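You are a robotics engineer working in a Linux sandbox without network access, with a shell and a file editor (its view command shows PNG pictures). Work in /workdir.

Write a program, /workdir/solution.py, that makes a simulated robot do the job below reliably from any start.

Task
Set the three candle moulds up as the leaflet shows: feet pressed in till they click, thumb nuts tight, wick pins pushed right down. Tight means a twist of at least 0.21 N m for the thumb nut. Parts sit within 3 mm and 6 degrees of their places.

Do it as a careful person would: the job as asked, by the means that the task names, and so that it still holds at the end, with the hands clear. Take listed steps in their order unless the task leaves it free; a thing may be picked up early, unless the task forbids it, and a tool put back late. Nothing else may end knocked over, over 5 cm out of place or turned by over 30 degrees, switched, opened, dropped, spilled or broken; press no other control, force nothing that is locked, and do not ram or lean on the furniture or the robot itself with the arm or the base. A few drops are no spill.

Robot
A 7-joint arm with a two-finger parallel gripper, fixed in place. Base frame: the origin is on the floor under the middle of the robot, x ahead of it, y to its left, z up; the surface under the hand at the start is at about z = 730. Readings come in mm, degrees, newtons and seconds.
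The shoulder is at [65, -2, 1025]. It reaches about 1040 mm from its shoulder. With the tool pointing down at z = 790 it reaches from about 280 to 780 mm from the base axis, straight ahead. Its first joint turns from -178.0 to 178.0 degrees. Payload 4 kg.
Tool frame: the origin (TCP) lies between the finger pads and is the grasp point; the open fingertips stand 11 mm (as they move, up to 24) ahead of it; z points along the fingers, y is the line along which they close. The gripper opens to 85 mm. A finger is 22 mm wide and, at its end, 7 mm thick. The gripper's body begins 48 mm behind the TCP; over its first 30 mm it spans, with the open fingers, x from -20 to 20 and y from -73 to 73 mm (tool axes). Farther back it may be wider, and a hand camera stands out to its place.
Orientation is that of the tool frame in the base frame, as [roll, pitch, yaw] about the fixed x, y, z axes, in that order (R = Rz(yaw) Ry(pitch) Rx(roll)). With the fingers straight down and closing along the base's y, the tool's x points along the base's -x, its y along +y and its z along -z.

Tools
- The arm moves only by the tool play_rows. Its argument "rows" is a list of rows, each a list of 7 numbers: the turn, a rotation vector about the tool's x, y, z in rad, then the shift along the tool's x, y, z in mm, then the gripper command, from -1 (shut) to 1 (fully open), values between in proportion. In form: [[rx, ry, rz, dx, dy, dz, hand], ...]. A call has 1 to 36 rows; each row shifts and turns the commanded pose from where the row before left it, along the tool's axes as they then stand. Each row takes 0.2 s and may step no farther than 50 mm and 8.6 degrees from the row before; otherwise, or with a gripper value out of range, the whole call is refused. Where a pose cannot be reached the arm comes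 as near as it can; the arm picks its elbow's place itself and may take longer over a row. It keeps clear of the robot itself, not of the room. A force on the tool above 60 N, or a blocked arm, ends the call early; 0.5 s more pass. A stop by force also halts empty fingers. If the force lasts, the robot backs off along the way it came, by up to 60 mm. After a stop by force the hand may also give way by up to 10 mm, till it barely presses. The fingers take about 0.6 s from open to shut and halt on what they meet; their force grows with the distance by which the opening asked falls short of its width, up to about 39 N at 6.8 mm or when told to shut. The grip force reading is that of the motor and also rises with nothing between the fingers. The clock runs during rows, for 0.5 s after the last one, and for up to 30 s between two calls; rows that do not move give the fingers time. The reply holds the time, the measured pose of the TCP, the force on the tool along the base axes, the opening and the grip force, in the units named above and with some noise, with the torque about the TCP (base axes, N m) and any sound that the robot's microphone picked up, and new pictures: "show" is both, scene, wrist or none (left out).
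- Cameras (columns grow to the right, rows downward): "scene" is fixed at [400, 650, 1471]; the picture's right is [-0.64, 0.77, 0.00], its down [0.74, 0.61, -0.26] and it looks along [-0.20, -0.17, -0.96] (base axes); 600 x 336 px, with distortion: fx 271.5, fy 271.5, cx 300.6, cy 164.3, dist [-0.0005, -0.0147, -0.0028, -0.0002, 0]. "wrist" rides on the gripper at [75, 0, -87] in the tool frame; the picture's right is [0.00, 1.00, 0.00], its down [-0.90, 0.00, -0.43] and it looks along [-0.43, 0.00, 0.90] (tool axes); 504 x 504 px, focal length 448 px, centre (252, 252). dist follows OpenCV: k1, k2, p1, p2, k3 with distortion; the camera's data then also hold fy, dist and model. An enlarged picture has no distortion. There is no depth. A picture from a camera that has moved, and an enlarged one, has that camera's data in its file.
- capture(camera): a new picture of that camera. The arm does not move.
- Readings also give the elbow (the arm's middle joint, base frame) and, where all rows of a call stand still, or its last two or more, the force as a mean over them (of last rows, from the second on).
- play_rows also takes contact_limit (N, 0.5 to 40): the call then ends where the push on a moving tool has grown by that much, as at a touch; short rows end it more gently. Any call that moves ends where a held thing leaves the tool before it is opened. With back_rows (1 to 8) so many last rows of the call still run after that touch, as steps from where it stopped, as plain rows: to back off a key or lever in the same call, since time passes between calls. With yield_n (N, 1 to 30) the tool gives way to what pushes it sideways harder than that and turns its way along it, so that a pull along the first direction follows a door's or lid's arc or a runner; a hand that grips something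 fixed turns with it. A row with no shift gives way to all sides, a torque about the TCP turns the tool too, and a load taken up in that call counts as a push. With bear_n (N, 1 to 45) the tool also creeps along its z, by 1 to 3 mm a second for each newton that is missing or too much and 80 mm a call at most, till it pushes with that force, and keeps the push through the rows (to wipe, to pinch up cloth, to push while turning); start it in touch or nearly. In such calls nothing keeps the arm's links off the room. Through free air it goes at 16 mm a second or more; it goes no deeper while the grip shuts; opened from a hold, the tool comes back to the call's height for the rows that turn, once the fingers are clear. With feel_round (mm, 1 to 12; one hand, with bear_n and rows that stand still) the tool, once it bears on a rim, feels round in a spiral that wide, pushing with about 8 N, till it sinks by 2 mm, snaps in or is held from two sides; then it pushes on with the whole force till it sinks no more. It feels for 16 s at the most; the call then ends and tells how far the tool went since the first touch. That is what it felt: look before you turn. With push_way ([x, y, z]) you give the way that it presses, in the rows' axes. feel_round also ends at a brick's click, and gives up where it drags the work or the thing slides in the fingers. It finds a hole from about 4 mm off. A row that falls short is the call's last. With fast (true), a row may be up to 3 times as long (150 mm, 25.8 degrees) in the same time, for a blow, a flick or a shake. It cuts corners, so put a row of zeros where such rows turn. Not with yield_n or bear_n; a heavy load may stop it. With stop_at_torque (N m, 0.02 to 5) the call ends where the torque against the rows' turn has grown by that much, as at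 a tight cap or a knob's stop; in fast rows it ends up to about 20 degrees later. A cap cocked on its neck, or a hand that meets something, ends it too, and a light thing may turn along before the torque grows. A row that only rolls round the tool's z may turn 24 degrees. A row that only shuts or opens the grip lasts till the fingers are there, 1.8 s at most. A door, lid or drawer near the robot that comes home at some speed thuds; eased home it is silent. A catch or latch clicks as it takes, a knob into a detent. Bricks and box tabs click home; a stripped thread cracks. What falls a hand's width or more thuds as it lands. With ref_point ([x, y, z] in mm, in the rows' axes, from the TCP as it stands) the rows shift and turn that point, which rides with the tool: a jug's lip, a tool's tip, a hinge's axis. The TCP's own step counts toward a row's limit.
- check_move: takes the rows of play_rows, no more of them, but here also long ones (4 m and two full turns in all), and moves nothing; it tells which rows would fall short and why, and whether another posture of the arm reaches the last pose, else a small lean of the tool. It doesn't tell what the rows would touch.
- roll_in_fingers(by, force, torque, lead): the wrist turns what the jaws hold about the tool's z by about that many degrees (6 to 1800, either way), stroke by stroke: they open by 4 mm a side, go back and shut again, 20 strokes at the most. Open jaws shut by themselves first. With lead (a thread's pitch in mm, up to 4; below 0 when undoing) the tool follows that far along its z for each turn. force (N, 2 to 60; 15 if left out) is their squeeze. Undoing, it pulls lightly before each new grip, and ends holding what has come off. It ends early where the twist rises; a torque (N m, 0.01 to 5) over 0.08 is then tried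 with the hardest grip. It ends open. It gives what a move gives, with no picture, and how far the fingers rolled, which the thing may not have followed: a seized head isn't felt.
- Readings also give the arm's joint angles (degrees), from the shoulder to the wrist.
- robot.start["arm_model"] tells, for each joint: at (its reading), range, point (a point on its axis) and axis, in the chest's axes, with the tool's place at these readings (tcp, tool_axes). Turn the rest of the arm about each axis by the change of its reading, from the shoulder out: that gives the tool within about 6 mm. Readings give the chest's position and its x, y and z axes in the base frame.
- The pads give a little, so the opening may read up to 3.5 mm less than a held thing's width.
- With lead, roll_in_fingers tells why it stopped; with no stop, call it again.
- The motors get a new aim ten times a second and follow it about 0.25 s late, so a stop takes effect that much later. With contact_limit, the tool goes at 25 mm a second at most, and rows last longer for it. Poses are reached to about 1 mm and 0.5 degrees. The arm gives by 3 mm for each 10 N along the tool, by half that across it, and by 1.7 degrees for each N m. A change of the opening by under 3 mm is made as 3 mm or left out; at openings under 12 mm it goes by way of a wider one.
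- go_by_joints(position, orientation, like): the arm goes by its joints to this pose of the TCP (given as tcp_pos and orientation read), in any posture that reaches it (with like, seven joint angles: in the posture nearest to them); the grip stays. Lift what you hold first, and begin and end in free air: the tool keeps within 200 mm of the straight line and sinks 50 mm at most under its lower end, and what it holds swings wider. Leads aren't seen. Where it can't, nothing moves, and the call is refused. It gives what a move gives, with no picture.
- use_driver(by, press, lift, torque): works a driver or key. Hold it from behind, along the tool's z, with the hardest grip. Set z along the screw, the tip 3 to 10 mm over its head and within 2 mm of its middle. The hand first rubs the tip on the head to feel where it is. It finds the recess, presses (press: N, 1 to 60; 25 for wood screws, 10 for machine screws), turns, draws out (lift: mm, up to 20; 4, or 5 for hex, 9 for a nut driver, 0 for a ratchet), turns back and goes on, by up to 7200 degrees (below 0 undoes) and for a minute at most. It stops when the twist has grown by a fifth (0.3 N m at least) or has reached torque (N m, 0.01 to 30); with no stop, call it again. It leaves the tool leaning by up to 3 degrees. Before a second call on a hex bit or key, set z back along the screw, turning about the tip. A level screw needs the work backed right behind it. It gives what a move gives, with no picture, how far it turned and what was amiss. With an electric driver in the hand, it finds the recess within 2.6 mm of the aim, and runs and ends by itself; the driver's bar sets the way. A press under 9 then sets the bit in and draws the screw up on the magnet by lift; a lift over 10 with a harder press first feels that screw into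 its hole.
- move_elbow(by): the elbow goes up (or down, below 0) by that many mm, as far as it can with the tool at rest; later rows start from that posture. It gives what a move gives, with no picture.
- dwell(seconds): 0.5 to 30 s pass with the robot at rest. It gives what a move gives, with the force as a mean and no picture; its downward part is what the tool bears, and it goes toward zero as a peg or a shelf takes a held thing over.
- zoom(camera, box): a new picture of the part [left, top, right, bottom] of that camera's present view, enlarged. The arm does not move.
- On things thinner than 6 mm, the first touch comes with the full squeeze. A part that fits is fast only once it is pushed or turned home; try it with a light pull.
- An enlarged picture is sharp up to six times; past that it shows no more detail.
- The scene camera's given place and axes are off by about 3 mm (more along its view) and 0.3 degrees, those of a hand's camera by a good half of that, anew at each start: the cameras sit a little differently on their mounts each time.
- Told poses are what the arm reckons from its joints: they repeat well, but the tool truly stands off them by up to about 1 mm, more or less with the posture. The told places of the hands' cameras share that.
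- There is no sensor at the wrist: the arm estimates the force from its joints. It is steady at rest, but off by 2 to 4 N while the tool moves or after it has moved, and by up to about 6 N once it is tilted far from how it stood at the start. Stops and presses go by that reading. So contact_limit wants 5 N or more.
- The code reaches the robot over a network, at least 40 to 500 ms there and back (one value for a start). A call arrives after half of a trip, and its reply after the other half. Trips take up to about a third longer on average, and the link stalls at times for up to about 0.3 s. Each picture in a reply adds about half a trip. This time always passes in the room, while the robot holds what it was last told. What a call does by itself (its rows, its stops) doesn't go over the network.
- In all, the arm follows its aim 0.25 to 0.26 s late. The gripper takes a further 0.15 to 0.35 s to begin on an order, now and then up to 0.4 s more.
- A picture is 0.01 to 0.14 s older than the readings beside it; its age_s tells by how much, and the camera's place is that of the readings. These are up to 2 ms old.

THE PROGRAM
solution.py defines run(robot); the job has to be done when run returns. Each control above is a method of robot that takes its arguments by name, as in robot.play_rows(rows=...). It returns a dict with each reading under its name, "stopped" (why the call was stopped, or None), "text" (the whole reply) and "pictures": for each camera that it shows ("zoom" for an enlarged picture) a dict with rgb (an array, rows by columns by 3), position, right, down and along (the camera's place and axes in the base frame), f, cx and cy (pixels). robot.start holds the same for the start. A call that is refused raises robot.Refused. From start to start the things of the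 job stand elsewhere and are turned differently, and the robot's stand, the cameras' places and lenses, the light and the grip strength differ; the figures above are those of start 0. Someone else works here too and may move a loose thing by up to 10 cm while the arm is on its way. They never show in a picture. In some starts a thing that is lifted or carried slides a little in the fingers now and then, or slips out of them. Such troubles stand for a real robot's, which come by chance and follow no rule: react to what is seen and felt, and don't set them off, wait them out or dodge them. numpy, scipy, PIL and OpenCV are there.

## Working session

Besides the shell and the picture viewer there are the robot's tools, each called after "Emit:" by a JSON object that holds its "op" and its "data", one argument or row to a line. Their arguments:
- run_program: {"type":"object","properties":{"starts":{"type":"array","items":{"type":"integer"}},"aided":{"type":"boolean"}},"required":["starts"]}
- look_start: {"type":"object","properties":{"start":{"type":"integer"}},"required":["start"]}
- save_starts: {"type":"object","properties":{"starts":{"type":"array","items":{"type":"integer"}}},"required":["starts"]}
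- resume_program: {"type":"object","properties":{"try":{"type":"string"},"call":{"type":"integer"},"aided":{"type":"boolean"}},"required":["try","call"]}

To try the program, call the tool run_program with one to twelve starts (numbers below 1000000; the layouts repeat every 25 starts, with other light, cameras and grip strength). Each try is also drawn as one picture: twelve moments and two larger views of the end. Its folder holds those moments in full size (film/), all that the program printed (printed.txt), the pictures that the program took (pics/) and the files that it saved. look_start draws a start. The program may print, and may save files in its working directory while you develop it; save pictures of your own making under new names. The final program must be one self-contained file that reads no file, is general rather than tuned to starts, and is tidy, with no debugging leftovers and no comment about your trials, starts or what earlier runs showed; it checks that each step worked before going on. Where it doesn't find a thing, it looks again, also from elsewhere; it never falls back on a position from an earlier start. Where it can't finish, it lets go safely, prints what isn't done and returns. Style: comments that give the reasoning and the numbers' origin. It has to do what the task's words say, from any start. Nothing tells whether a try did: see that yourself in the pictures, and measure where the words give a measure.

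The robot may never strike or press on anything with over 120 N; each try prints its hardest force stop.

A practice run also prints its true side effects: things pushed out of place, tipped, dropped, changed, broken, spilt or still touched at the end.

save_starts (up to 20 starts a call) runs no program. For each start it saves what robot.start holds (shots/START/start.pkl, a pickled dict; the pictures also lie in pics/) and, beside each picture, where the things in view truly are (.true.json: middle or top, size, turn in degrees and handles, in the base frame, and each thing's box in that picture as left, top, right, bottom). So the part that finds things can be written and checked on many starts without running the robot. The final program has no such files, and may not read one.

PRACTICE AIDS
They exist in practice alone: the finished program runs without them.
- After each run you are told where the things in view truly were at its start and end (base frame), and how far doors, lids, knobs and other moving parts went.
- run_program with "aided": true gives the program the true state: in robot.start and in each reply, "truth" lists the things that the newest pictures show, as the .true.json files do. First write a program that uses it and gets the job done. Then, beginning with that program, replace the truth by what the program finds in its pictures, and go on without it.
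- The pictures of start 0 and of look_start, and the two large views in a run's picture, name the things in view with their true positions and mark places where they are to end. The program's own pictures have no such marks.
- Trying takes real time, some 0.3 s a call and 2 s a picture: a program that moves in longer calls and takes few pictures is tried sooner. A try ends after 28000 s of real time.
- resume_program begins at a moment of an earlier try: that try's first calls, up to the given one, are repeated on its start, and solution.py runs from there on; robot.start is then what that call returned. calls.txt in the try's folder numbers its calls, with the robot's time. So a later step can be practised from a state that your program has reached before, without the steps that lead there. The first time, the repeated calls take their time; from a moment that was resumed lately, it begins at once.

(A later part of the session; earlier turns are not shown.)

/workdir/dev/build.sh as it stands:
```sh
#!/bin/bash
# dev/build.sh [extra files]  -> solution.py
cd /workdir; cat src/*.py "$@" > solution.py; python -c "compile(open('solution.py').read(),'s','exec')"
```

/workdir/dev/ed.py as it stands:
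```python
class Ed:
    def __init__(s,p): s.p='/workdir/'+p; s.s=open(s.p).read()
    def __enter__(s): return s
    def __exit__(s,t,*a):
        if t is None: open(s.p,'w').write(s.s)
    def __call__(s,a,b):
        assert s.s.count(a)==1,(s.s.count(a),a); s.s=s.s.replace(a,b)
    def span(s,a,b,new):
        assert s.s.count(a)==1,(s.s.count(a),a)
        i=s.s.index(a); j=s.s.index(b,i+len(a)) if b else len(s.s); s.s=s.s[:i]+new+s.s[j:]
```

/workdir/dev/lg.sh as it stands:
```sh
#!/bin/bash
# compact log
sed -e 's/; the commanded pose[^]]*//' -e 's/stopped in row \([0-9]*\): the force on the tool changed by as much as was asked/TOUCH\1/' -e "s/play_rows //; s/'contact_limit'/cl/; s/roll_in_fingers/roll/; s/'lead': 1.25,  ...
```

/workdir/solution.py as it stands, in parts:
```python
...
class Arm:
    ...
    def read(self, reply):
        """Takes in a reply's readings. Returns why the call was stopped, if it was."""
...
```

```bash
cd /workdir && for r in 026 027 028 029 035 043 057 058 065 066; do for d in runs/${r}_start*; do grep -h "slipped out" $d/printed.txt 2>/dev/null | sed "s|^|${d#runs/} |"; done; done | sed 's/Trouble: the //; s/ slipped out.//' | tr '\n' ';'; echo; for s in 500 507 519; do echo "--- $s"; dev/lg.sh 061_start$s 150 | grep -n "DROP wick" | head -2;  dev/lg.sh 061_start$s 150 | awk '/DROP wick/{f=1} f' | head -16; done
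```

```text
026_start14 square foot slipped out;027_start107 square foot slipped out;027_start107 thumb nut slipped out;027_start113 six-sided tube slipped out;028_start112 bridge;028_start115 thumb nut;028_start117 square tube;028_start123 bridge;028_start123 thumb nut;028_start124 thumb nut;029_start117 six-sided tube;029_start121 six-sided tube;029_start123 six-sided tube;029_start124 thumb nut;029_start140 round tube;035_start129 round foot;035_start151 square foot;035_start156 six-sided foot;043_start222 six-sided tube;043_start237 round tube;057_start251 square foot;057_start255 six-sided foot;057_start257 square tube;058_start258 round foot;058_start258 round foot;058_start258 six-sided foot;058_start258 six-sided tube;058_start260 square foot;058_start260 bridge;058_start260 thumb nut;058_start262 square tube;058_start267 round foot;058_start267 round foot;058_start271 round foot;065_start276 bridge;065_start280 square tube;066_start288 round foot;066_start288 thumb nut;066_start293 thumb nut;066_start294 thumb nut;
--- 500
205: 524 1137 ## DROP wick pin 7 29 [539.6 371.6 894.9] y-73.8 t1.1
 524 1137 ## DROP wick pin 7 29 [539.6 371.6 894.9] y-73.8 t1.1
 525 1138 * {} [538.7, 370.5, 1023.5] F [1.1, 0.7, 1.5] w 26.8 [heard: thud]
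 526 1140 !! TROUBLE Trouble(the wick pin slipped out) check:1527 < _dropping:2248 < hover:1789 < put_in:1855 < install:1939 < finish:2078 < attend_to
 532 1148 find wick pin 2 [(0.86, [620, 449, 735], 87)] 3s [v74, v75]
 532 1148 !! TROUBLE Cornered(there is no room to take the wick pin) choose:1735 < take:1744 < install:1933 < finish:2078 < attend_to:2062
 537 1182 find wick pin 2 [(0.87, [620, 450, 734], 87)] 1s [v76, v77]
 537 1182 !! TROUBLE Cornered(there is no room to take the wick pin) choose:1735 < take:1744 < install:1933 < finish:2078 < attend_to:2062
 554 1234 find wick pin 8 [(0.64, [620, 449, 733], 85), (0.64, [620, 449, 733], 85), (0.57, [431, 186, 818], 1), (0.45, [608, 447, 773], 50)] 28s 
 558 1257 find wick pin 2 [(0.63, [620, 450, 734], 86), (0.63, [620, 450, 734], 86), (0.63, [620, 450, 734], 86), (0.63, [620, 450, 734], 86)] 12s [v7
 562 1271 find wick pin 2 [(0.63, [620, 449, 735], 87), (0.62, [620, 449, 735], 87), (0.62, [620, 449, 735], 87), (0.62, [620, 449, 735], 87)] 20s [v8
 566 1287 find wick pin 2 [(0.39, [435, 281, 863], 89), (0.38, [435, 348, 864], 89), (0.38, [435, 348, 864], 89), (0.38, [435, 348, 864], 89)] 17s [v8
 570 1300 find wick pin 2 [(0.36, [514, 745, 790], 180), (0.36, [514, 745, 790], 180), (0.32, [525, 666, 788], 174), (0.32, [525, 666, 788], 174)] 21s
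 574 1314 find wick pin 2 [(0.33, [514, 747, 790], 180), (0.33, [514, 747, 790], 180), (0.33, [514, 747, 790], 180), (0.32, [515, 754, 790], 180)] 10s
 578 1330 find wick pin 2 [(0.5, [672, 232, 770], 46), (0.5, [672, 232, 770], 46), (0.5, [672, 232, 770], 46), (0.5, [672, 232, 770], 46)] 8s [v88, v8
 578 1330 !! TROUBLE Cornered(there is no room to take the wick pin) choose:1735 < take:1744 < install:1933 < finish:2078 < attend_to:2062
 583 1367 find wick pin 2 [(0.86, [620, 450, 734], 86)] 1s [v90, v91]
--- 507
228: 590 1294 ## DROP wick pin 3 10 [599.4 367.2 894.4] y-111.6 t1.1
 590 1294 ## DROP wick pin 3 10 [599.4 367.2 894.4] y-111.6 t1.1
 591 1295 * {} [598.5, 368.7, 1022.3] F [-0.5, -1.9, 0.4] w 26.2 [heard: thud]
 592 1296 !! TROUBLE Trouble(the wick pin slipped out) check:1527 < _dropping:2248 < hover:1789 < put_in:1855 < install:1939 < finish:2078 < attend_to
 598 1305 find wick pin 2 [(0.79, [558, 389, 745], 88)] 3s [v84, v85]
 598 1305 !! TROUBLE Cornered(there is no room to take the wick pin) choose:1735 < take:1744 < install:1933 < finish:2078 < attend_to:2062
 605 1347 * {cl: 10} [559.5, 428.3, 771.1] F [0.5, -0.1, 2.8] w 0.0 [TOUCH3]
 613 1359 find wick pin 2 [(0.8, [553, 399, 743], 86)] 1s [v86, v87]
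 613 1359 !! TROUBLE Cornered(there is no room to take the wick pin) choose:1735 < take:1744 < install:1933 < finish:2078 < attend_to:2062
 630 1414 find wick pin 8 [(0.62, [552, 398, 746], 89), (0.62, [552, 398, 746], 89), (0.62, [552, 398, 746], 89), (0.62, [552, 398, 746], 89)] 26s 
 634 1436 find wick pin 2 [(0.59, [553, 398, 744], 87), (0.59, [553, 398, 744], 87), (0.59, [553, 398, 743], 87), (0.59, [553, 398, 744], 87)] 17s [v8
 638 1451 find wick pin 2 [(0.63, [552, 398, 743], 86), (0.63, [552, 398, 743], 86), (0.63, [552, 398, 743], 86), (0.62, [552, 398, 743], 87)] 15s [v9
 642 1465 find wick pin 2 [(0.41, [485, 401, 862], 90), (0.41, [485, 401, 862], 90), (0.41, [485, 401, 862], 90), (0.39, [485, 341, 863], 89)] 7s [v92
 646 1478 find wick pin 2 [(0.31, [601, 777, 785], 23), (0.31, [601, 777, 785], 23), (0.3, [566, 822, 787], 18), (0.28, [585, 836, 737], 89)] 8s [v94,
 650 1492 find wick pin 2 [(0.4, [622, 370, 758], 103), (0.39, [620, 425, 789], 176), (0.39, [620, 425, 789], 176), (0.39, [620, 425, 789], 176)] 14s 
 654 1507 find wick pin 2 [(0.45, [258, 649, 736], 89), (0.45, [258, 649, 736], 89), (0.41, [224, 747, 790], 180), (0.41, [224, 747, 790], 180)] 12s [
 654 1507 !! TROUBLE Cornered(there is no room to take the wick pin) choose:1735 < take:1744 < install:1933 < finish:2078 < attend_to:2062
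--- 519
196: 498 1026 ## DROP wick pin 5 11 [529.3 389.3 894. ] y-91.9 t1.0
 498 1026 ## DROP wick pin 5 11 [529.3 389.3 894. ] y-91.9 t1.0
 499 1027 * {} [526.6, 389.5, 1022.3] F [0.3, 0.1, -0.3] w 26.8 [heard: thud]
 500 1028 !! TROUBLE Trouble(the wick pin slipped out) check:1527 < _dropping:2248 < hover:1789 < put_in:1855 < install:1939 < finish:2078 < attend_to
 506 1036 find wick pin 2 [(0.85, [540, 456, 750], 94)] 3s [v67, v68]
 506 1036 !! TROUBLE Cornered(there is no room to take the wick pin) choose:1735 < take:1744 < install:1933 < finish:2078 < attend_to:2062
 511 1053 find wick pin 2 [(0.85, [540, 456, 750], 94)] 0s [v69, v70]
 511 1053 !! TROUBLE Cornered(there is no room to take the wick pin) choose:1735 < take:1744 < install:1933 < finish:2078 < attend_to:2062
 528 1085 find wick pin 8 [(0.56, [540, 456, 750], 95), (0.41, [436, 348, 818], 0), (0.37, [212, 658, 740], 93), (0.36, [569, 401, 801], 18)] 25s 
 532 1108 find wick pin 2 [(0.58, [540, 456, 751], 95), (0.58, [540, 456, 751], 95), (0.58, [540, 456, 751], 95), (0.57, [540, 456, 751], 95)] 14s [v7
 536 1122 find wick pin 2 [(0.38, [209, 715, 736], 89), (0.37, [186, 745, 788], 176), (0.37, [186, 745, 788], 176), (0.36, [202, 706, 788], 17)] 14s [
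 540 1136 find wick pin 2 [(0.4, [433, 325, 873], 110), (0.37, [436, 401, 864], 95), (0.37, [436, 401, 864], 95), (0.36, [433, 323, 874], 109)] 12s [v
 544 1149 find wick pin 2 [(0.41, [189, 780, 788], 177), (0.41, [189, 780, 788], 177), (0.41, [189, 780, 788], 177), (0.41, [189, 780, 788], 177)] 17s
 548 1162 find wick pin 2 [(0.39, [203, 676, 788], 17), (0.39, [212, 618, 741], 94), (0.39, [212, 618, 741], 94), (0.39, [212, 618, 741], 94)] 18s [v7
 552 1176 find wick pin 2 [(0.37, [521, 712, 794], 171), (0.37, [521, 712, 794], 171), (0.37, [521, 712, 794], 171), (0.31, [516, 788, 788], 178)] 12s
 552 1176 !! TROUBLE Cornered(there is no room to take the wick pin) choose:1735 < take:1744 < install:1933 < finish:2078 < attend_to:2062
 557 1200 find wick pin 2 [(0.78, [540, 456, 750], 94)] 1s [v83, v84]
```

```bash
cd /workdir && cat src/b_vision.py; diff -r tmp/src_065 src
```

```text
# ------------------------------------------------------------------------------------------------
# Fitting a shape to pictures
# ------------------------------------------------------------------------------------------------

class View:
    """A picture, its camera's pose, and the faces (fingers, other parts) that hide things in it."""

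    def __init__(self, picture, hand=np.zeros((0, 4, 3))):
        self.rgb = picture["rgb"]
        self.f = picture["f"]
        self.centre = np.array([picture["cx"], picture["cy"]]) - 0.5    # counted in pixel middles
        u, _, vt = np.linalg.svd(np.c_[picture["right"], picture["down"], picture["along"]])
        self.told = self.camera = pose(picture["position"], u @ vt)
        self.hand = self.cover = hand
        self.smooth = cv2.GaussianBlur(self.rgb.astype(np.float32), (0, 0), 0.8)
        self.fields, self.shade = {}, None      # kept for directions() and shade()

    @property
    def eye(self):
        return self.camera[:3, 3]

    def project(self, points):
        q = (points - self.eye) @ self.camera[:3, :3]
        return q[..., :2] / np.maximum(q[..., 2:], 1.0) * self.f + self.centre

    def contains(self, pixels, border=3):
        size = np.array(self.rgb.shape[1::-1])
        return ((pixels >= border) & (pixels <= size - 1 - border)).all(axis=-1)

    def scale(self, point):
        """Pixels per mm at this point."""
        return self.f / max((point - self.eye) @ self.camera[:3, 2], 1.0)

    @cached_property
    def clear(self):
        """1 where the picture shows the room, 0 where it shows the fingers."""
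        mask = np.ones(self.rgb.shape[:2], np.float32)
        for face in self.project(self.hand):
            cv2.fillConvexPoly(mask, np.round(face).astype(np.int32), 0)
        return cv2.erode(mask, np.ones((7, 7)))

    def directions(self, point):
        """The edges' direction as (cos, sin) of twice its angle, spread over 2 mm at this point."""
        blur = max(2, round(2 * min(self.scale(point), 4)))
        if blur not in self.fields:
            image = np.sqrt(self.smooth) * 16       # evens out contrast between light and shade
            gx, gy = (cv2.Sobel(image, -1, *d, scale=1 / 8) for d in ((1, 0), (0, 1)))
            weight = self.clear / ((gx * gx + gy * gy).sum(axis=2) + 5.0 ** 2)  # grain is below 5
            field = np.dstack([(gx * gx - gy * gy).sum(axis=2), 2 * (gx * gy).sum(axis=2)])
            self.fields[blur] = cv2.GaussianBlur(field * weight[..., None], (0, 0), blur) * blur / 2
        return self.fields[blur]

    @cached_property
    def tint(self):
        """Red and blue against green, as logarithms. The exposure doesn't change this."""
        light = np.log(self.smooth + 6)
        return light[..., [0, 2]] - light[..., [1]]

    def sees(self, points):
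        """Which of these points lie in the picture, and not behind the fingers."""
        return pick_up(self.clear, self.project(points)) > 0


def sample(image, pixels):
    """The image's values at a 2D array of pixel places; zero outside it."""
    return cv2.remap(image, pixels.astype(np.float32), None, cv2.INTER_LINEAR)


def pick_up(image, pixels):
    """The image's values at a list of pixel places, however long; zero outside it."""
    x, y = np.round(np.clip(pixels, -1, image.shape[1::-1])).astype(int).T
    return np.pad(image, [(0, 1), (0, 1)] + [(0, 0)] * (image.ndim - 2))[y, x]


def hidden(points, eye, faces):
    """Which points lie at least half a millimetre behind one of these convex faces."""
    faces = (faces - eye).astype(np.float32)
    normals = np.cross(faces[:, 2] - faces[:, 0], faces[:, 3] - faces[:, 1])
    depths = (normals * faces[:, 0]).sum(axis=1)
    front = depths < 0
    if not front.any() or not len(points):
        return np.zeros(len(points), bool)
    faces, rays = faces[front], (points - eye).astype(np.float32)
    rays *= 1 - 0.5 / np.linalg.norm(rays, axis=1, keepdims=True)
    behind = rays @ normals[front].T < depths[front]
    for k in range(4):
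        behind &= rays @ np.cross(faces[:, k], faces[:, (k + 1) % 4]).T <= 0
    return behind.any(axis=1)


def outline(shape, T, view, clip=True):
    """The edge points that the view should show: their indices, pixels, and normals in it."""
    eye = apply(inverse(T), view.eye)
    a, b = (((eye - shape.points) * n).sum(axis=1) > 0 for n in shape.normals)
    i = np.flatnonzero(np.where(shape.crease, a | b, a != b))
    if clip:
        i = i[view.contains(view.project(apply(T, shape.points[i])))]
        i = i[~hidden(apply(T, shape.points[i]), view.eye, view.cover)]
    i = i[~hidden(shape.points[i], eye, shape.faces)]
    pixels = view.project(apply(T, shape.points[i]))
    along = view.project(apply(T, shape.points[i] + 0.1 * shape.tangents[i])) - pixels
    # Edges that run toward the camera crowd into a few pixels and would count many times over.
    keep = np.linalg.norm(along, axis=1) > 0.025 * view.scale(apply(T, shape.middle))
    return i[keep], pixels[keep], unit(along[keep])[:, ::-1] * [1, -1]


def edge_offsets(view, pixels, normals, reach):
    """For each pixel, how far along its normal a clear edge lies; nan where there is none."""
    steps = np.arange(-reach - 2, reach + 3)
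    line = pixels[:, None] + steps[None, :, None] * normals[:, None]
    aside = normals[:, None, ::-1] * [1.5, -1.5]
    left, middle, right = (sample(view.smooth, line + k * aside) for k in (-1, 0, 1))
    profile = (left + middle + right) / 3
    slope = np.linalg.norm(profile[:, 2:] - profile[:, :-2], axis=2) / 2
    slant = np.linalg.norm(right - left, axis=2)[:, 2:-2] / 3
    before, here, after = slope[:, :-2], slope[:, 1:-1], slope[:, 2:]
    # An edge is a peak of the slope above the grain, and runs within 30 degrees of the model's.
    peak = (here >= before) & (here > after) & (here > 2.0) & (slant < 0.6 * here + 0.5)
    merit = peak * np.minimum(here, 7.0) * np.exp(-1.5 * (steps[2:-2] / reach) ** 2)
    rows, best = np.arange(len(pixels)), merit.argmax(axis=1)
    before, here, after = before[rows, best], here[rows, best], after[rows, best]
    between = 0.5 * (before - after) / np.minimum(before - 2 * here + after, -1e-6)
    return np.where(merit[rows, best] > 0, steps[best + 2] + between, np.nan)


def edge_equations(shape, T, view, reach, about):
    """Each matched edge point's miss in mm, and how a small shift and turn would close it.

    Returns the rows, the misses, their weights, and how many points the view should show.
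    """
    i, pixels, normals = outline(shape, T, view)
    if not len(i):
        return np.zeros((0, 6)), np.zeros(0), np.zeros(0), 0
    scale = view.scale(apply(T, shape.middle))
    reach = max(2, round(reach * scale))
    offsets = edge_offsets(view, pixels, normals, reach)
    ok = np.isfinite(offsets)
    points, normals = apply(T, shape.points[i[ok]]), normals[ok]
    across = np.c_[normals, -((pixels[ok] - view.centre) * normals).sum(axis=1) / view.f]
    across = across @ view.camera[:3, :3].T
    scales = view.f / ((points - view.eye) @ view.camera[:3, 2])
    # A point is good to about 0.7 px, but its neighbours share part of its error.
    weights = 1 / ((1.5 / scales) ** 2 + 0.3 ** 2) / (1 + (offsets[ok] / (0.35 * reach)) ** 2)
    rows = np.c_[across, np.cross(points - about, across)]
    return rows, offsets[ok] / scales, weights, len(i)


def agreement(shape, T, views):
    """The share of the shape's edge points that have an edge under them, and their number."""
    hits = count = 0
    for view in views:
        _, pixels, normals = outline(shape, T, view)
        if len(pixels):
            slack = max(1.0, 0.4 * view.scale(apply(T, shape.middle)))
            hits += (abs(edge_offsets(view, pixels, normals, int(slack) + 1)) < slack).sum()
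            count += len(pixels)
    return hits / max(count, 1), count


FREE = (8, 8, 8, 15, 15, 15)            # how far a guess may be off: along and about x, y, z
FLAT = (8, 8, 0.01, 0.01, 0.01, 15)     # the same for a thing that stands on a known surface


def fit(shape, T, views, doubt=FREE, reaches=(3, 3, 2, 1.5, 1, 0.7, 0.7), axes=EYE, about=None):
    """Moves the pose T till the shape's edges lie on those in the views.

    doubt is given in these axes, for turns about this point of the shape. reaches is how far
    from the model, in mm, each round looks for edges.
    """
    about = shape.middle if about is None else about
    frame = np.kron(np.eye(2), axes)
    prior = frame @ np.diag(1 / np.r_[doubt[:3], np.radians(doubt[3:])] ** 2) @ frame.T
    moved = np.zeros(6)
    for reach in reaches:
        pivot = apply(T, about)
        found = [edge_equations(shape, T, view, reach, pivot)[:3] for view in views]
        rows, misses, weights = map(np.concatenate, zip(*found))
        step = np.linalg.solve(rows.T @ (rows * weights[:, None]) + prior,
                               rows.T @ (weights * misses) - prior @ moved)
        moved += step
        T = shifted(turned(T, cv2.Rodrigues(step[3:])[0], pivot), step[:3])
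    return T


def refit(shape, T, views, others, enough, doubt, **options):
    """Fits from the guess T, and if less than enough of the edges agree, from those of others().

    Returns the share that agrees, and the pose. Another fit has to be clearly better, and gains
    nothing by moving edges out of sight.
    """
    T = fit(shape, T, views, doubt, **options)
    best, count = agreement(shape, T, views)
    needed = best + 0.04
    for guess in others() if best < enough else []:
        guess = fit(shape, guess, views, doubt, **options)
        share, shown = agreement(shape, guess, views)
        if share * min(shown / max(count, 1), 1) > needed:
            best, T, needed = share, guess, share * min(shown / max(count, 1), 1)
    return best, T
diff -r tmp/src_065/d_scene.py src/d_scene.py
58a59,63
>     @property
>     def edgewise(self):
>         """Whether this is the bridge, standing on its narrow side, where it can't be gripped."""
>         return self.kind == "bridge" and abs(self.T[2, 2]) < 0.6
> 
335c340,344
<         return sorted((way for way in ways if merit(way) > merit(0 * way) + 5), key=merit)[::-1]
---
>         ways = sorted((way for way in ways if merit(way) > merit(0 * way) + 5), key=merit)[::-1]
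>         if part.edgewise:   # a push of 14 mm across its top edge tips it flat
>             across = sorted(np.outer((-30, 30), unit(np.cross(axis, UP))), key=merit)[::-1]
>             ways[:0] = [way for way in across if touching(way) <= touching(0) + 3]
>         return ways
344c353
<         tip[2] = tip[2] + 3 if pin else cloud[:, 2].min() + 6
---
>         tip[2] = tip[2] + 3 if pin else cloud[:, 2].min() + (21 if part.edgewise else 6)
```

```bash
cd /workdir && dev/build.sh && wc -l solution.py && awk 'length>100' solution.py | wc -l && grep -nE "open\(|pickle|truth|imwrite|np\.save|np\.load|TODO|debug|trial|start[0-9]|aided" solution.py; grep -n "print(" solution.py; python - <<'EOF'
import ast,re,collections
s=open('/workdir/solution.py').read(); t=ast.parse(s)
words=collections.Counter(re.findall(r'[A-Za-z_]\w*',s))
names=set()
for n in ast.walk(t):
    if isinstance(n,(ast.FunctionDef,ast.ClassDef)): names.add(n.name)
    elif isinstance(n,ast.Name) and isinstance(n.ctx,ast.Store): names.add(n.id)
    elif isinstance(n,ast.Attribute) and isinstance(n.ctx,ast.Store): names.add(n.attr)
    elif isinstance(n,ast.alias): names.add(n.asname or n.name)
print('used once only:',[n for n in names if words[n]<2])
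EOF
```

```text
2145 solution.py
0
2086:                print(f"Trouble: {trouble}.")
2108:            print(f"Trouble: {trouble}.")
2139:        print(f"Trouble: {trouble}.")
2145:    print(f"Not done. Still left: {', '.join(left)}." if left else "The moulds are set up.")
used once only: []
```

```bash
cd /workdir && cat > tmp/e2.py <<'EOF'
import sys; sys.path.insert(0,'/workdir/dev')
from ed import Ed
with Ed('src/d_scene.py') as r:
    r('''        if part.edgewise:   # a push of 14 mm across its top edge tips it flat
''','''        if part.edgewise:   # it falls flat once its top edge has gone 14 mm; the rest is run-up
''')
    r('''        For a pin they come down over its rod, and catch its head by the shoulder.
''','''        For a pin they come down over its rod, and catch its head by the shoulder. A bridge that
        is to be tipped flat is met 3 mm under its top edge.
''')
EOF
python tmp/e2.py && dev/build.sh && awk 'length>100' solution.py | wc -l && rm -rf tmp/src_069 && cp -r src tmp/src_069 && md5sum solution.py | tee tmp/final.md5; tail -22 solution.py
```

```text
0
d4d5b9fb62e52b551cf42a21432f11e8  solution.py
        arm = self.arm
        if self.held:
            self.put_aside()
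        if self.held:
            arm.shift((TABLE_Z - arm.tool[2, 3]) * UP, step=5, contact_limit=5)
            self.let_go()
        arm.rise()


def run(robot):
    """Does the job as far as it can be done, and says what is left."""
    job = Job(robot)
    try:
        job.work()
    except Exception as trouble:    # whatever it was, the hand has to end up empty and clear
        print(f"Trouble: {trouble}.")
    with suppress(Trouble, robot.Refused):
        job.withdraw()
    names = Counter(part.name for part in job.scene.parts if not part.done)
    left = [f"{count} {name}{'s' * (count > 1)} to fit" for name, count in names.items()]
    left += [] if job.tight else ["the thumb nuts to tighten"]
    print(f"Not done. Still left: {', '.join(left)}." if left else "The moulds are set up.")
```

Emit:
{"op": "run_program", "data": {
  "starts": [300,301,302,303,304,305,306,307,308,309,310,311]
}}

```text
start 300: the program ran to its end; ended at 1271 s after 576 calls; force stops 0; side effects: none; picture: runs/069_start300/film.png
truly, at the start (base frame, mm): square mould tube middle [485.0, 109.0, 779.0], turned -176.0 degrees; wick pin middle [554.0, 380.0, 799.0], turned -90.0 degrees; round mould tube middle [341.0, 170.0, 779.0], turned -133.0 degrees; wick pin middle [554.0, 321.0, 799.0], turned -90.0 degrees; six-sided mould tube middle [396.0, 65.0, 779.0], turned 32.0 degrees; wick pin middle [554.0, 259.0, 799.0], turned -90.0 degrees; wick bridge middle [358.0, 354.0, 746.0], turned -89.0 degrees; square mould foot middle [268.0, 366.0, 753.0], turned 44.0 degrees; round mould foot middle [562.0, 523.0, 753.0], turned 95.0 degrees; six-sided mould foot middle [239.0, 531.0, 751.0], turned -163.0 degrees; thumb nut middle [260.0, 435.0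, 747.0], turned -118.0 degrees; thumb nut middle [260.0, 181.0, 747.0], turned 99.0 degrees; mould base plate middle [450.0, 320.0, 809.0], turned -90.0 degrees; candle mould board middle [420.0, 320.0, 754.0], turned -90.0 degrees; candle tin lid middle [680.0, 60.0, 737.0], turned -90.0 degrees; leaf cloth middle [584.0, -112.0, 751.0], its own corners [[485.0, -100.0, 740.0], [573.0, -79.0, 731.0], [739.0, -49.0, 740.0], [584.0, -222.0, 732.0]], 28% lying open
truly, at the end (base frame, mm): square mould tube middle [450.0, 395.0, 808.0], turned -90.0 degrees; wick pin middle [450.0, 320.0, 822.0], turned 76.0 degrees; round mould tube middle [450.0, 320.0, 808.0], turned -81.0 degrees; wick pin middle [450.0, 395.0, 822.0], turned -90.0 degrees; six-sided mould tube middle [450.0, 245.0, 808.0], turned 90.0 degrees; wick pin middle [451.0, 244.0, 822.0], turned -70.0 degrees; wick bridge middle [450.0, 320.0, 855.0], turned -90.0 degrees; square mould foot middle [450.0, 395.0, 765.0], turned 0.0 degrees; round mould foot middle [450.0, 320.0, 765.0], turned 180.0 degrees; six-sided mould foot middle [450.0, 245.0, 765.0], turned -89.0 degrees; thumb nut middle [450.0, 444.0, 870.0], turned -67.0 degrees; thumb nut middle [450.0, 196.0, 870.0], turned -116.0 degrees; mould base plate middle [450.0, 320.0, 809.0], turned -90.0 degrees; candle mould board middle [420.0, 320.0, 754.0], turned -90.0 degrees; candle mould leaflet middle [751.0, 371.0, 863.0], turned -95.0 degrees; candle tin lid middle [680.0, 60.0, 737.0], turned -90.0 degrees
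The moulds are set up.

start 301: the program ran to its end; ended at 1265 s after 594 calls; force stops 0; side effects: none; picture: runs/069_start301/film.png
truly, at the start (base frame, mm): square mould tube middle [590.0, 100.0, 779.0], turned -48.0 degrees; wick pin middle [604.0, 430.0, 799.0], turned -90.0 degrees; round mould tube middle [458.0, 176.0, 779.0], turned 16.0 degrees; wick pin middle [604.0, 371.0, 799.0], turned -90.0 degrees; six-sided mould tube middle [407.0, 17.0, 754.0], turned 6.0 degrees; wick pin middle [604.0, 309.0, 799.0], turned -90.0 degrees; wick bridge middle [398.0, 370.0, 746.0], turned -90.0 degrees; square mould foot middle [501.0, 624.0, 753.0], turned -161.0 degrees; round mould foot middle [390.0, 648.0, 753.0], turned -101.0 degrees; six-sided mould foot middle [325.0, 376.0, 753.0], turned 168.0 degrees; thumb nut middle [354.0, 516.0, 747.0], turned 25.0 degrees; thumb nut middle [335.0, 300.0, 747.0], turned -90.0 degrees; candle mould board middle [470.0, 370.0, 754.0], turned -90.0 degrees; mould base plate middle [500.0, 370.0, 809.0], turned -90.0 degrees
truly, at the end (base frame, mm): square mould tube middle [500.0, 445.0, 808.0], turned 0.0 degrees; round mould tube middle [501.0, 370.0, 808.0], turned 90.0 degrees; wick pin middle [500.0, 296.0, 822.0], turned 45.0 degrees; six-sided mould tube middle [500.0, 295.0, 808.0], turned -30.0 degrees; wick pin middle [500.0, 371.0, 822.0], turned 61.0 degrees; wick bridge middle [500.0, 370.0, 855.0], turned -90.0 degrees; square mould foot middle [500.0, 445.0, 765.0], turned -90.0 degrees; round mould foot middle [500.0, 370.0, 765.0], turned -30.0 degrees; six-sided mould foot middle [500.0, 295.0, 765.0], turned -150.0 degrees; thumb nut middle [500.0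, 494.0, 870.0], turned 45.0 degrees; thumb nut middle [500.0, 246.0, 870.0], turned -80.0 degrees; mould base plate middle [500.0, 370.0, 809.0], turned -90.0 degrees; candle mould board middle [470.0, 370.0, 754.0], turned -90.0 degrees; candle mould leaflet middle [810.0, 389.0, 863.0], turned -86.0 degrees; candle tin lid middle [730.0, 110.0, 737.0], turned -90.0 degrees
The moulds are set up.

start 302: the program ran to its end; ended at 1221 s after 574 calls; force stops 0; side effects: none; picture: runs/069_start302/film.png
truly, at the start (base frame, mm): square mould tube middle [340.0, 17.0, 751.0], turned -162.0 degrees; wick pin middle [554.0, 430.0, 799.0], turned -90.0 degrees; round mould tube middle [419.0, 169.0, 779.0], turned 166.0 degrees; wick pin middle [554.0, 371.0, 799.0], turned -90.0 degrees; six-sided mould tube middle [257.0, 309.0, 779.0], turned -74.0 degrees; wick pin middle [554.0, 309.0, 799.0], turned -90.0 degrees; wick bridge middle [348.0, 370.0, 746.0], turned -90.0 degrees; square mould foot middle [442.0, 557.0, 753.0], turned -54.0 degrees; round mould foot middle [443.0, 652.0, 753.0], turned -156.0 degrees; six-sided mould foot middle [360.0, 643.0, 753.0], turned -107.0 degrees; thumb nut middle [242.0, 466.0, 742.0], turned -110.0 degrees; thumb nut middle [259.0, 216.0, 747.0], turned -90.0 degrees; leaf cloth middle [584.0, -62.0, 751.0], its own corners [[485.0, -50.0, 740.0], [573.0, -29.0, 731.0], [739.0, 1.0, 740.0], [584.0, -172.0, 732.0]], 28% lying open; candle tin lid middle [680.0, 110.0, 737.0], turned -90.0 degrees
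truly, at the end (base frame, mm): square mould tube middle [451.0, 444.0, 808.0], turned -90.0 degrees; wick pin middle [450.0, 369.0, 822.0], turned -89.0 degrees; round mould tube middle [450.0, 370.0, 808.0], turned -126.0 degrees; wick pin middle [450.0, 445.0, 822.0], turned -90.0 degrees; six-sided mould tube middle [450.0, 294.0, 808.0], turned -30.0 degrees; wick pin middle [450.0, 294.0, 822.0], turned -74.0 degrees; wick bridge middle [450.0, 369.0, 855.0], turned -90.0 degrees; square mould foot middle [450.0, 445.0, 765.0], turned -90.0 degrees; round mould foot middle [450.0, 370.0, 765.0], turned -122.0 degrees; six-sided mould foot middle [450.0, 295.0, 765.0], turned 31.0 degrees; thumb nut middle [450.0, 246.0, 870.0], turned 165.0 degrees; thumb nut middle [450.0, 494.0, 870.0], turned -37.0 degrees; mould base plate middle [450.0, 370.0, 809.0], turned -90.0 degrees; candle mould board middle [420.0, 370.0, 754.0], turned -90.0 degrees; candle mould leaflet middle [768.0, 379.0, 863.0], turned -85.0 degrees; candle tin lid middle [680.0, 110.0, 737.0], turned -90.0 degrees
The moulds are set up.

start 303: the program ran to its end; ended at 1191 s after 547 calls; force stops 0; side effects: none; picture: runs/069_start303/film.png
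truly, at the start (base frame, mm): square mould tube middle [363.0, 38.0, 779.0], turned 63.0 degrees; wick pin middle [604.0, 380.0, 799.0], turned -90.0 degrees; round mould tube middle [313.0, 158.0, 779.0], turned 29.0 degrees; wick pin middle [604.0, 321.0, 799.0], turned -90.0 degrees; six-sided mould tube middle [533.0, 113.0, 779.0], turned 108.0 degrees; wick pin middle [604.0, 259.0, 799.0], turned -90.0 degrees; wick bridge middle [398.0, 320.0, 746.0], turned -90.0 degrees; square mould foot middle [305.0, 622.0, 751.0], turned 35.0 degrees; round mould foot middle [309.0, 454.0, 753.0], turned 140.0 degrees; six-sided mould foot middle [550.0, 575.0, 753.0], turned -165.0 degrees; thumb nut middle [335.0, 390.0, 747.0], turned -90.0 degrees; thumb nut middle [309.0, 227.0, 747.0], turned -132.0 degrees; mould base plate middle [500.0, 320.0, 809.0], turned -90.0 degrees; candle mould board middle [470.0, 320.0, 754.0], turned -90.0 degrees
truly, at the end (base frame, mm): square mould tube middle [501.0, 395.0, 808.0], turned 90.0 degrees; wick pin middle [501.0, 319.0, 822.0], turned 45.0 degrees; round mould tube middle [501.0, 320.0, 808.0], turned 121.0 degrees; wick pin middle [500.0, 395.0, 822.0], turned -71.0 degrees; six-sided mould tube middle [500.0, 244.0, 808.0], turned -90.0 degrees; wick pin middle [500.0, 245.0, 822.0], turned 67.0 degrees; wick bridge middle [500.0, 319.0, 855.0], turned -90.0 degrees; square mould foot middle [501.0, 395.0, 765.0], turned 0.0 degrees; round mould foot middle [501.0, 320.0, 765.0], turned 164.0 degrees; six-sided mould foot middle [500.0, 245.0, 765.0], turned 90.0 degrees; thumb nut middle [501.0, 444.0, 870.0], turned -38.0 degrees; thumb nut middle [500.0, 196.0, 870.0], turned -124.0 degrees; mould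 base plate middle [501.0, 320.0, 809.0], turned -90.0 degrees; candle mould board middle [470.0, 320.0, 754.0], turned -90.0 degrees; candle mould leaflet middle [796.0, 356.0, 863.0], turned -79.0 degrees; candle tin lid middle [730.0, 60.0, 737.0], turned -90.0 degrees
The moulds are set up.

start 304: the program ran to its end; ended at 1220 s after 577 calls; force stops 0; side effects: none; picture: runs/069_start304/film.png
truly, at the start (base frame, mm): square mould tube middle [602.0, 177.0, 777.0], turned -138.0 degrees; wick pin middle [554.0, 480.0, 799.0], turned -90.0 degrees; round mould tube middle [318.0, 160.0, 779.0], turned 14.0 degrees; wick pin middle [554.0, 421.0, 799.0], turned -90.0 degrees; six-sided mould tube middle [263.0, 280.0, 779.0], turned -61.0 degrees; wick pin middle [554.0, 359.0, 799.0], turned -90.0 degrees; wick bridge middle [348.0, 420.0, 746.0], turned -90.0 degrees; square mould foot middle [474.0, 622.0, 753.0], turned 53.0 degrees; round mould foot middle [565.0, 688.0, 753.0], turned 7.0 degrees; six-sided mould foot middle [342.0, 640.0, 753.0], turned 149.0 degrees; thumb nut middle [253.0, 517.0, 747.0], turned 70.0 degrees; thumb nut middle [253.0, 350.0, 747.0], turned 130.0 degrees; mould base plate middle [450.0, 420.0, 809.0], turned -90.0 degrees; candle mould board middle [420.0, 420.0, 754.0], turned -90.0 degrees; leaf cloth middle [584.0, -12.0, 751.0], its own corners [[485.0, 0.0, 740.0], [573.0, 21.0, 731.0], [739.0, 51.0, 740.0], [584.0, -122.0, 732.0]], 28% lying open; candle tin lid middle [680.0, 160.0, 737.0], turned -90.0 degrees
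truly, at the end (base frame, mm): square mould tube middle [450.0, 495.0, 808.0], turned 0.0 degrees; wick pin middle [449.0, 496.0, 822.0], turned -113.0 degrees; round mould tube middle [451.0, 421.0, 808.0], turned 100.0 degrees; wick pin middle [451.0, 421.0, 822.0], turned 45.0 degrees; six-sided mould tube middle [450.0, 345.0, 808.0], turned 30.0 degrees; wick pin middle [451.0, 345.0, 822.0], turned 45.0 degrees; wick bridge middle [450.0, 420.0, 855.0], turned -90.0 degrees; square mould foot middle [450.0, 495.0, 765.0], turned 180.0 degrees; round mould foot middle [450.0, 420.0, 765.0], turned 73.0 degrees; six-sided mould foot middle [450.0, 345.0, 765.0], turned -91.0 degrees; thumb nut middle [450.0, 544.0, 870.0], turned 143.0 degrees; thumb nut middle [450.0, 296.0, 870.0], turned 140.0 degrees; mould base plate middle [450.0, 420.0, 809.0], turned -90.0 degrees; candle mould board middle [420.0, 420.0, 754.0], turned -90.0 degrees; candle mould leaflet middle [759.0, 488.0, 863.0], turned -86.0 degrees
The moulds are set up.

start 305: the program ran to its end; ended at 1314 s after 574 calls; force stops 0; side effects: none; picture: runs/069_start305/film.png
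truly, at the start (base frame, mm): square mould tube middle [655.0, 120.0, 751.0], turned 109.0 degrees; wick pin middle [554.0, 380.0, 799.0], turned -90.0 degrees; round mould tube middle [267.0, 118.0, 779.0], turned -173.0 degrees; wick pin middle [554.0, 321.0, 799.0], turned -90.0 degrees; six-sided mould tube middle [294.0, 354.0, 779.0], turned -79.0 degrees; wick pin middle [554.0, 259.0, 799.0], turned -90.0 degrees; wick bridge middle [348.0, 320.0, 746.0], turned -90.0 degrees; square mould foot middle [433.0, 622.0, 750.0], turned -77.0 degrees; round mould foot middle [483.0, 521.0, 753.0], turned -159.0 degrees; six-sided mould foot middle [324.0, 518.0, 753.0], turned -147.0 degrees; thumb nut middle [295.0, 432.0, 747.0], turned -76.0 degrees; thumb nut middle [299.0, 277.0, 747.0], turned 9.0 degrees; mould base plate middle [450.0, 320.0, 809.0], turned -90.0 degrees; candle mould board middle [420.0, 320.0, 754.0], turned -90.0 degrees; candle mould leaflet middle [729.0, 392.0, 863.0], turned -89.0 degrees; candle tin lid middle [680.0, 60.0, 737.0], turned -90.0 degrees
truly, at the end (base frame, mm): square mould tube middle [450.0, 395.0, 808.0], turned 90.0 degrees; wick pin middle [450.0, 394.0, 822.0], turned -87.0 degrees; round mould tube middle [450.0, 320.0, 808.0], turned -91.0 degrees; wick pin middle [450.0, 320.0, 822.0], turned -90.0 degrees; six-sided mould tube middle [450.0, 244.0, 808.0], turned -30.0 degrees; wick pin middle [450.0, 245.0, 822.0], turned -90.0 degrees; wick bridge middle [450.0, 320.0, 855.0], turned -90.0 degrees; square mould foot middle [451.0, 395.0, 765.0], turned 0.0 degrees; round mould foot middle [451.0, 320.0, 765.0], turned -115.0 degrees; six-sided mould foot middle [450.0, 245.0, 765.0], turned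 -150.0 degrees; thumb nut middle [450.0, 196.0, 870.0], turned -21.0 degrees; thumb nut middle [451.0, 444.0, 870.0], turned 50.0 degrees; mould base plate middle [451.0, 320.0, 809.0], turned -90.0 degrees; candle mould board middle [420.0, 320.0, 754.0], turned -90.0 degrees; candle mould leaflet middle [729.0, 392.0, 863.0], turned -89.0 degrees; candle tin lid middle [680.0, 60.0, 737.0], turned -90.0 degrees
The moulds are set up.

start 306: the program ran to its end; ended at 1322 s after 595 calls; force stops 0; side effects: none; picture: runs/069_start306/film.png
truly, at the start (base frame, mm): square mould tube middle [458.0, 220.0, 779.0], turned -82.0 degrees; wick pin middle [554.0, 480.0, 799.0], turned -90.0 degrees; round mould tube middle [275.0, 257.0, 779.0], turned -83.0 degrees; wick pin middle [554.0, 421.0, 799.0], turned -90.0 degrees; six-sided mould tube middle [387.0, 191.0, 779.0], turned 176.0 degrees; wick pin middle [554.0, 359.0, 799.0], turned -90.0 degrees; wick bridge middle [348.0, 420.0, 746.0], turned -90.0 degrees; square mould foot middle [427.0, 606.0, 753.0], turned 83.0 degrees; round mould foot middle [566.0, 655.0, 753.0], turned 28.0 degrees; six-sided mould foot middle [293.0, 723.0, 750.0], turned -104.0 degrees; thumb nut middle [302.0, 564.0, 747.0], turned 151.0 degrees; thumb nut middle [240.0, 356.0, 740.0], turned 119.0 degrees
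truly, at the end (base frame, mm): square mould tube middle [451.0, 495.0, 808.0], turned -90.0 degrees; wick pin middle [451.0, 420.0, 822.0], turned 108.0 degrees; round mould tube middle [451.0, 419.0, 808.0], turned 4.0 degrees; wick pin middle [451.0, 495.0, 822.0], turned -90.0 degrees; six-sided mould tube middle [450.0, 345.0, 808.0], turned -90.0 degrees; wick pin middle [450.0, 344.0, 822.0], turned -75.0 degrees; wick bridge middle [450.0, 420.0, 855.0], turned -90.0 degrees; square mould foot middle [451.0, 495.0, 765.0], turned -180.0 degrees; round mould foot middle [450.0, 420.0, 765.0], turned 36.0 degrees; six-sided mould foot middle [450.0, 345.0, 765.0], turned 90.0 degrees; thumb nut middle [450.0, 296.0, 870.0], turned -168.0 degrees; thumb nut middle [451.0, 544.0, 870.0], turned 110.0 degrees; mould base plate middle [450.0, 420.0, 809.0], turned -90.0 degrees; candle mould board middle [420.0, 420.0, 754.0], turned -90.0 degrees; candle mould leaflet middle [724.0, 504.0, 863.0], turned -92.0 degrees; candle tin lid middle [680.0, 160.0, 737.0], turned -90.0 degrees
The moulds are set up.

start 307: the program ran to its end; ended at 1286 s after 567 calls; force stops 0; side effects: none; picture: runs/069_start307/film.png
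truly, at the start (base frame, mm): square mould tube middle [615.0, 161.0, 779.0], turned -41.0 degrees; wick pin middle [604.0, 430.0, 799.0], turned -90.0 degrees; round mould tube middle [538.0, 143.0, 779.0], turned 94.0 degrees; wick pin middle [604.0, 371.0, 799.0], turned -90.0 degrees; six-sided mould tube middle [474.0, 97.0, 779.0], turned 87.0 degrees; wick pin middle [604.0, 309.0, 799.0], turned -90.0 degrees; wick bridge middle [398.0, 370.0, 746.0], turned -90.0 degrees; square mould foot middle [594.0, 612.0, 753.0], turned 46.0 degrees; round mould foot middle [471.0, 671.0, 751.0], turned -156.0 degrees; six-sided mould foot middle [383.0, 601.0, 753.0], turned -149.0 degrees; thumb nut middle [335.0, 440.0, 747.0], turned -90.0 degrees; thumb nut middle [313.0, 280.0, 747.0], turned -73.0 degrees; mould base plate middle [500.0, 370.0, 809.0], turned -90.0 degrees; candle mould board middle [470.0, 370.0, 754.0], turned -90.0 degrees
truly, at the end (base frame, mm): square mould tube middle [500.0, 445.0, 808.0], turned 0.0 degrees; wick pin middle [501.0, 369.0, 822.0], turned 135.0 degrees; round mould tube middle [500.0, 370.0, 808.0], turned 166.0 degrees; wick pin middle [501.0, 445.0, 822.0], turned -90.0 degrees; six-sided mould tube middle [500.0, 295.0, 808.0], turned 150.0 degrees; wick pin middle [500.0, 294.0, 822.0], turned -68.0 degrees; wick bridge middle [500.0, 369.0, 855.0], turned -90.0 degrees; square mould foot middle [500.0, 445.0, 765.0], turned 90.0 degrees; round mould foot middle [500.0, 370.0, 765.0], turned -89.0 degrees; six-sided mould foot middle [500.0, 295.0, 765.0], turned 150.0 degrees; thumb nut middle [500.0, 494.0, 870.0], turned -69.0 degrees; thumb nut middle [500.0, 246.0, 870.0], turned -66.0 degrees; mould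 base plate middle [500.0, 370.0, 809.0], turned -90.0 degrees; candle mould board middle [470.0, 370.0, 754.0], turned -90.0 degrees; candle mould leaflet middle [805.0, 389.0, 863.0], turned -95.0 degrees; candle tin lid middle [730.0, 110.0, 737.0], turned -90.0 degrees
The moulds are set up.

start 308: the program ran to its end; ended at 1322 s after 577 calls; force stops 0; side effects: none; picture: runs/069_start308/film.png
truly, at the start (base frame, mm): square mould tube middle [622.0, 143.0, 779.0], turned 145.0 degrees; wick pin middle [604.0, 430.0, 799.0], turned -90.0 degrees; round mould tube middle [392.0, 170.0, 779.0], turned -46.0 degrees; wick pin middle [604.0, 371.0, 799.0], turned -90.0 degrees; six-sided mould tube middle [360.0, 91.0, 779.0], turned -86.0 degrees; wick pin middle [604.0, 309.0, 799.0], turned -90.0 degrees; wick bridge middle [398.0, 370.0, 746.0], turned -90.0 degrees; square mould foot middle [505.0, 631.0, 753.0], turned -68.0 degrees; round mould foot middle [580.0, 595.0, 753.0], turned -90.0 degrees; six-sided mould foot middle [294.0, 646.0, 752.0], turned -72.0 degrees; thumb nut middle [291.0, 502.0, 740.0], turned -149.0 degrees; thumb nut middle [305.0, 258.0, 747.0], turned 20.0 degrees; mould base plate middle [500.0, 370.0, 809.0], turned -90.0 degrees; candle mould board middle [470.0, 370.0, 754.0], turned -90.0 degrees
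truly, at the end (base frame, mm): square mould tube middle [501.0, 445.0, 808.0], turned 180.0 degrees; wick pin middle [500.0, 445.0, 822.0], turned -90.0 degrees; round mould tube middle [501.0, 370.0, 808.0], turned 2.0 degrees; wick pin middle [500.0, 295.0, 822.0], turned 47.0 degrees; six-sided mould tube middle [499.0, 295.0, 808.0], turned -30.0 degrees; wick pin middle [501.0, 370.0, 822.0], turned 68.0 degrees; wick bridge middle [500.0, 369.0, 855.0], turned -90.0 degrees; square mould foot middle [501.0, 445.0, 765.0], turned 0.0 degrees; round mould foot middle [500.0, 370.0, 765.0], turned 70.0 degrees; six-sided mould foot middle [500.0, 295.0, 765.0], turned 30.0 degrees; thumb nut middle [501.0, 494.0, 870.0], turned 171.0 degrees; thumb nut middle [500.0, 246.0, 870.0], turned 40.0 degrees; mould base plate middle [500.0, 370.0, 809.0], turned -90.0 degrees; candle mould board middle [470.0, 370.0, 754.0], turned -90.0 degrees; candle mould leaflet middle [808.0, 424.0, 863.0], turned -84.0 degrees; candle tin lid middle [730.0, 110.0, 737.0], turned -90.0 degrees
The moulds are set up.

start 309: the program ran to its end; ended at 1264 s after 601 calls; force stops 0; side effects: none; picture: runs/069_start309/film.png
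truly, at the start (base frame, mm): square mould tube middle [568.0, 227.0, 779.0], turned -36.0 degrees; wick pin middle [554.0, 430.0, 799.0], turned -90.0 degrees; round mould tube middle [305.0, 35.0, 753.0], turned 0.0 degrees; wick pin middle [554.0, 371.0, 799.0], turned -90.0 degrees; six-sided mould tube middle [437.0, 182.0, 779.0], turned 18.0 degrees; wick pin middle [554.0, 309.0, 799.0], turned -90.0 degrees; wick bridge middle [348.0, 370.0, 746.0], turned -90.0 degrees; square mould foot middle [442.0, 559.0, 753.0], turned -114.0 degrees; round mould foot middle [447.0, 642.0, 753.0], turned -8.0 degrees; six-sided mould foot middle [274.0, 419.0, 753.0], turned 99.0 degrees; thumb nut middle [253.0, 523.0, 747.0], turned 4.0 degrees; thumb nut middle [279.0, 324.0, 747.0], turned 11.0 degrees; mould base plate middle [450.0, 370.0, 809.0], turned -90.0 degrees; candle mould board middle [420.0, 370.0, 754.0], turned -90.0 degrees; candle tin lid middle [680.0, 110.0, 737.0], turned -90.0 degrees; candle mould leaflet middle [733.0, 375.0, 863.0], turned -91.0 degrees
truly, at the end (base frame, mm): square mould tube middle [451.0, 445.0, 808.0], turned 90.0 degrees; wick pin middle [451.0, 370.0, 822.0], turned -79.0 degrees; round mould tube middle [450.0, 369.0, 808.0], turned -173.0 degrees; wick pin middle [450.0, 445.0, 822.0], turned -90.0 degrees; six-sided mould tube middle [450.0, 295.0, 808.0], turned 30.0 degrees; wick pin middle [450.0, 295.0, 822.0], turned -68.0 degrees; wick bridge middle [450.0, 370.0, 855.0], turned -90.0 degrees; square mould foot middle [450.0, 445.0, 765.0], turned -90.0 degrees; round mould foot middle [450.0, 370.0, 765.0], turned 14.0 degrees; six-sided mould foot middle [450.0, 295.0, 765.0], turned 31.0 degrees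; thumb nut middle [450.0, 246.0, 870.0], turned 26.0 degrees; thumb nut middle [450.0, 494.0, 870.0], turned 113.0 degrees; mould base plate middle [450.0, 370.0, 809.0], turned -90.0 degrees; candle mould board middle [420.0, 370.0, 754.0], turned -90.0 degrees; candle mould leaflet middle [733.0, 375.0, 863.0], turned -91.0 degrees; candle tin lid middle [680.0, 110.0, 737.0], turned -90.0 degrees
The moulds are set up.

start 310: the program ran to its end; ended at 1192 s after 574 calls; force stops 0; side effects: none; picture: runs/069_start310/film.png
truly, at the start (base frame, mm): square mould tube middle [660.0, 156.0, 779.0], turned 160.0 degrees; wick pin middle [654.0, 430.0, 799.0], turned -90.0 degrees; round mould tube middle [403.0, 183.0, 779.0], turned -102.0 degrees; wick pin middle [654.0, 371.0, 799.0], turned -90.0 degrees; six-sided mould tube middle [538.0, 123.0, 779.0], turned 139.0 degrees; wick pin middle [654.0, 309.0, 799.0], turned -90.0 degrees; wick bridge middle [448.0, 370.0, 746.0], turned -90.0 degrees; square mould foot middle [504.0, 630.0, 753.0], turned -33.0 degrees; round mould foot middle [617.0, 577.0, 753.0], turned -139.0 degrees; six-sided mould foot middle [376.0, 569.0, 753.0], turned 57.0 degrees; thumb nut middle [381.0, 411.0, 747.0], turned 139.0 degrees; thumb nut middle [353.0, 238.0, 747.0], turned -84.0 degrees; mould base plate middle [550.0, 370.0, 809.0], turned -90.0 degrees; candle mould board middle [520.0, 370.0, 754.0], turned -90.0 degrees
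truly, at the end (base frame, mm): square mould tube middle [551.0, 445.0, 808.0], turned -180.0 degrees; wick pin middle [551.0, 445.0, 822.0], turned -126.0 degrees; round mould tube middle [551.0, 370.0, 808.0], turned -125.0 degrees; wick pin middle [550.0, 370.0, 822.0], turned -112.0 degrees; six-sided mould tube middle [550.0, 295.0, 808.0], turned -150.0 degrees; wick pin middle [550.0, 295.0, 822.0], turned 68.0 degrees; wick bridge middle [550.0, 369.0, 855.0], turned -90.0 degrees; square mould foot middle [551.0, 445.0, 765.0], turned -1.0 degrees; round mould foot middle [550.0, 370.0, 765.0], turned -84.0 degrees; six-sided mould foot middle [550.0, 295.0, 765.0], turned -29.0 degrees; thumb nut middle [551.0, 494.0, 870.0], turned 112.0 degrees; thumb nut middle [550.0, 246.0, 870.0], turned -38.0 degrees; mould base plate middle [550.0, 370.0, 809.0], turned -90.0 degrees; candle mould board middle [520.0, 370.0, 754.0], turned -90.0 degrees; candle mould leaflet middle [865.0, 422.0, 863.0], turned -102.0 degrees; candle tin lid middle [780.0, 110.0, 737.0], turned -90.0 degrees
The moulds are set up.

start 311: the program ran to its end; ended at 1240 s after 567 calls; force stops 0; side effects: none; picture: runs/069_start311/film.png
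truly, at the start (base frame, mm): square mould tube middle [531.0, 86.0, 779.0], turned -61.0 degrees; wick pin middle [554.0, 430.0, 799.0], turned -90.0 degrees; round mould tube middle [276.0, 209.0, 779.0], turned -161.0 degrees; wick pin middle [554.0, 371.0, 799.0], turned -90.0 degrees; six-sided mould tube middle [267.0, 112.0, 779.0], turned -145.0 degrees; wick pin middle [554.0, 309.0, 799.0], turned -90.0 degrees; wick bridge middle [354.0, 201.0, 746.0], turned 85.0 degrees; square mould foot middle [437.0, 634.0, 753.0], turned 31.0 degrees; round mould foot middle [554.0, 606.0, 753.0], turned -91.0 degrees; six-sided mould foot middle [253.0, 626.0, 753.0], turned 134.0 degrees; thumb nut middle [259.0, 462.0, 747.0], turned 2.0 degrees; thumb nut middle [242.0, 305.0, 742.0], turned 4.0 degrees; candle tin lid middle [680.0, 110.0, 737.0], turned -90.0 degrees; mould base plate middle [450.0, 370.0, 809.0], turned -90.0 degrees; leaf cloth middle [584.0, -62.0, 751.0], its own corners [[485.0, -50.0, 740.0], [573.0, -29.0, 731.0], [739.0, 1.0, 740.0], [584.0, -172.0, 732.0]], 28% lying open; candle mould board middle [420.0, 370.0, 754.0], turned -90.0 degrees
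truly, at the end (base frame, mm): square mould tube middle [451.0, 445.0, 808.0], turned 90.0 degrees; wick pin middle [451.0, 370.0, 822.0], turned 77.0 degrees; round mould tube middle [450.0, 371.0, 808.0], turned -129.0 degrees; wick pin middle [451.0, 445.0, 822.0], turned -89.0 degrees; six-sided mould tube middle [450.0, 295.0, 808.0], turned -90.0 degrees; wick pin middle [451.0, 294.0, 822.0], turned -67.0 degrees; wick bridge middle [451.0, 370.0, 855.0], turned 90.0 degrees; square mould foot middle [451.0, 445.0, 765.0], turned 90.0 degrees; round mould foot middle [450.0, 370.0, 765.0], turned -49.0 degrees; six-sided mould foot middle [450.0, 295.0, 765.0], turned -90.0 degrees; thumb nut middle [451.0, 494.0, 870.0], turned 48.0 degrees; thumb nut middle [450.0, 246.0, 870.0], turned 54.0 degrees; mould base plate middle [450.0, 370.0, 809.0], turned -90.0 degrees; candle mould board middle [420.0, 370.0, 754.0], turned -90.0 degrees; candle mould leaflet middle [738.0, 419.0, 863.0], turned -87.0 degrees; candle tin lid middle [680.0, 110.0, 737.0], turned -90.0 degrees
The moulds are set up.
```

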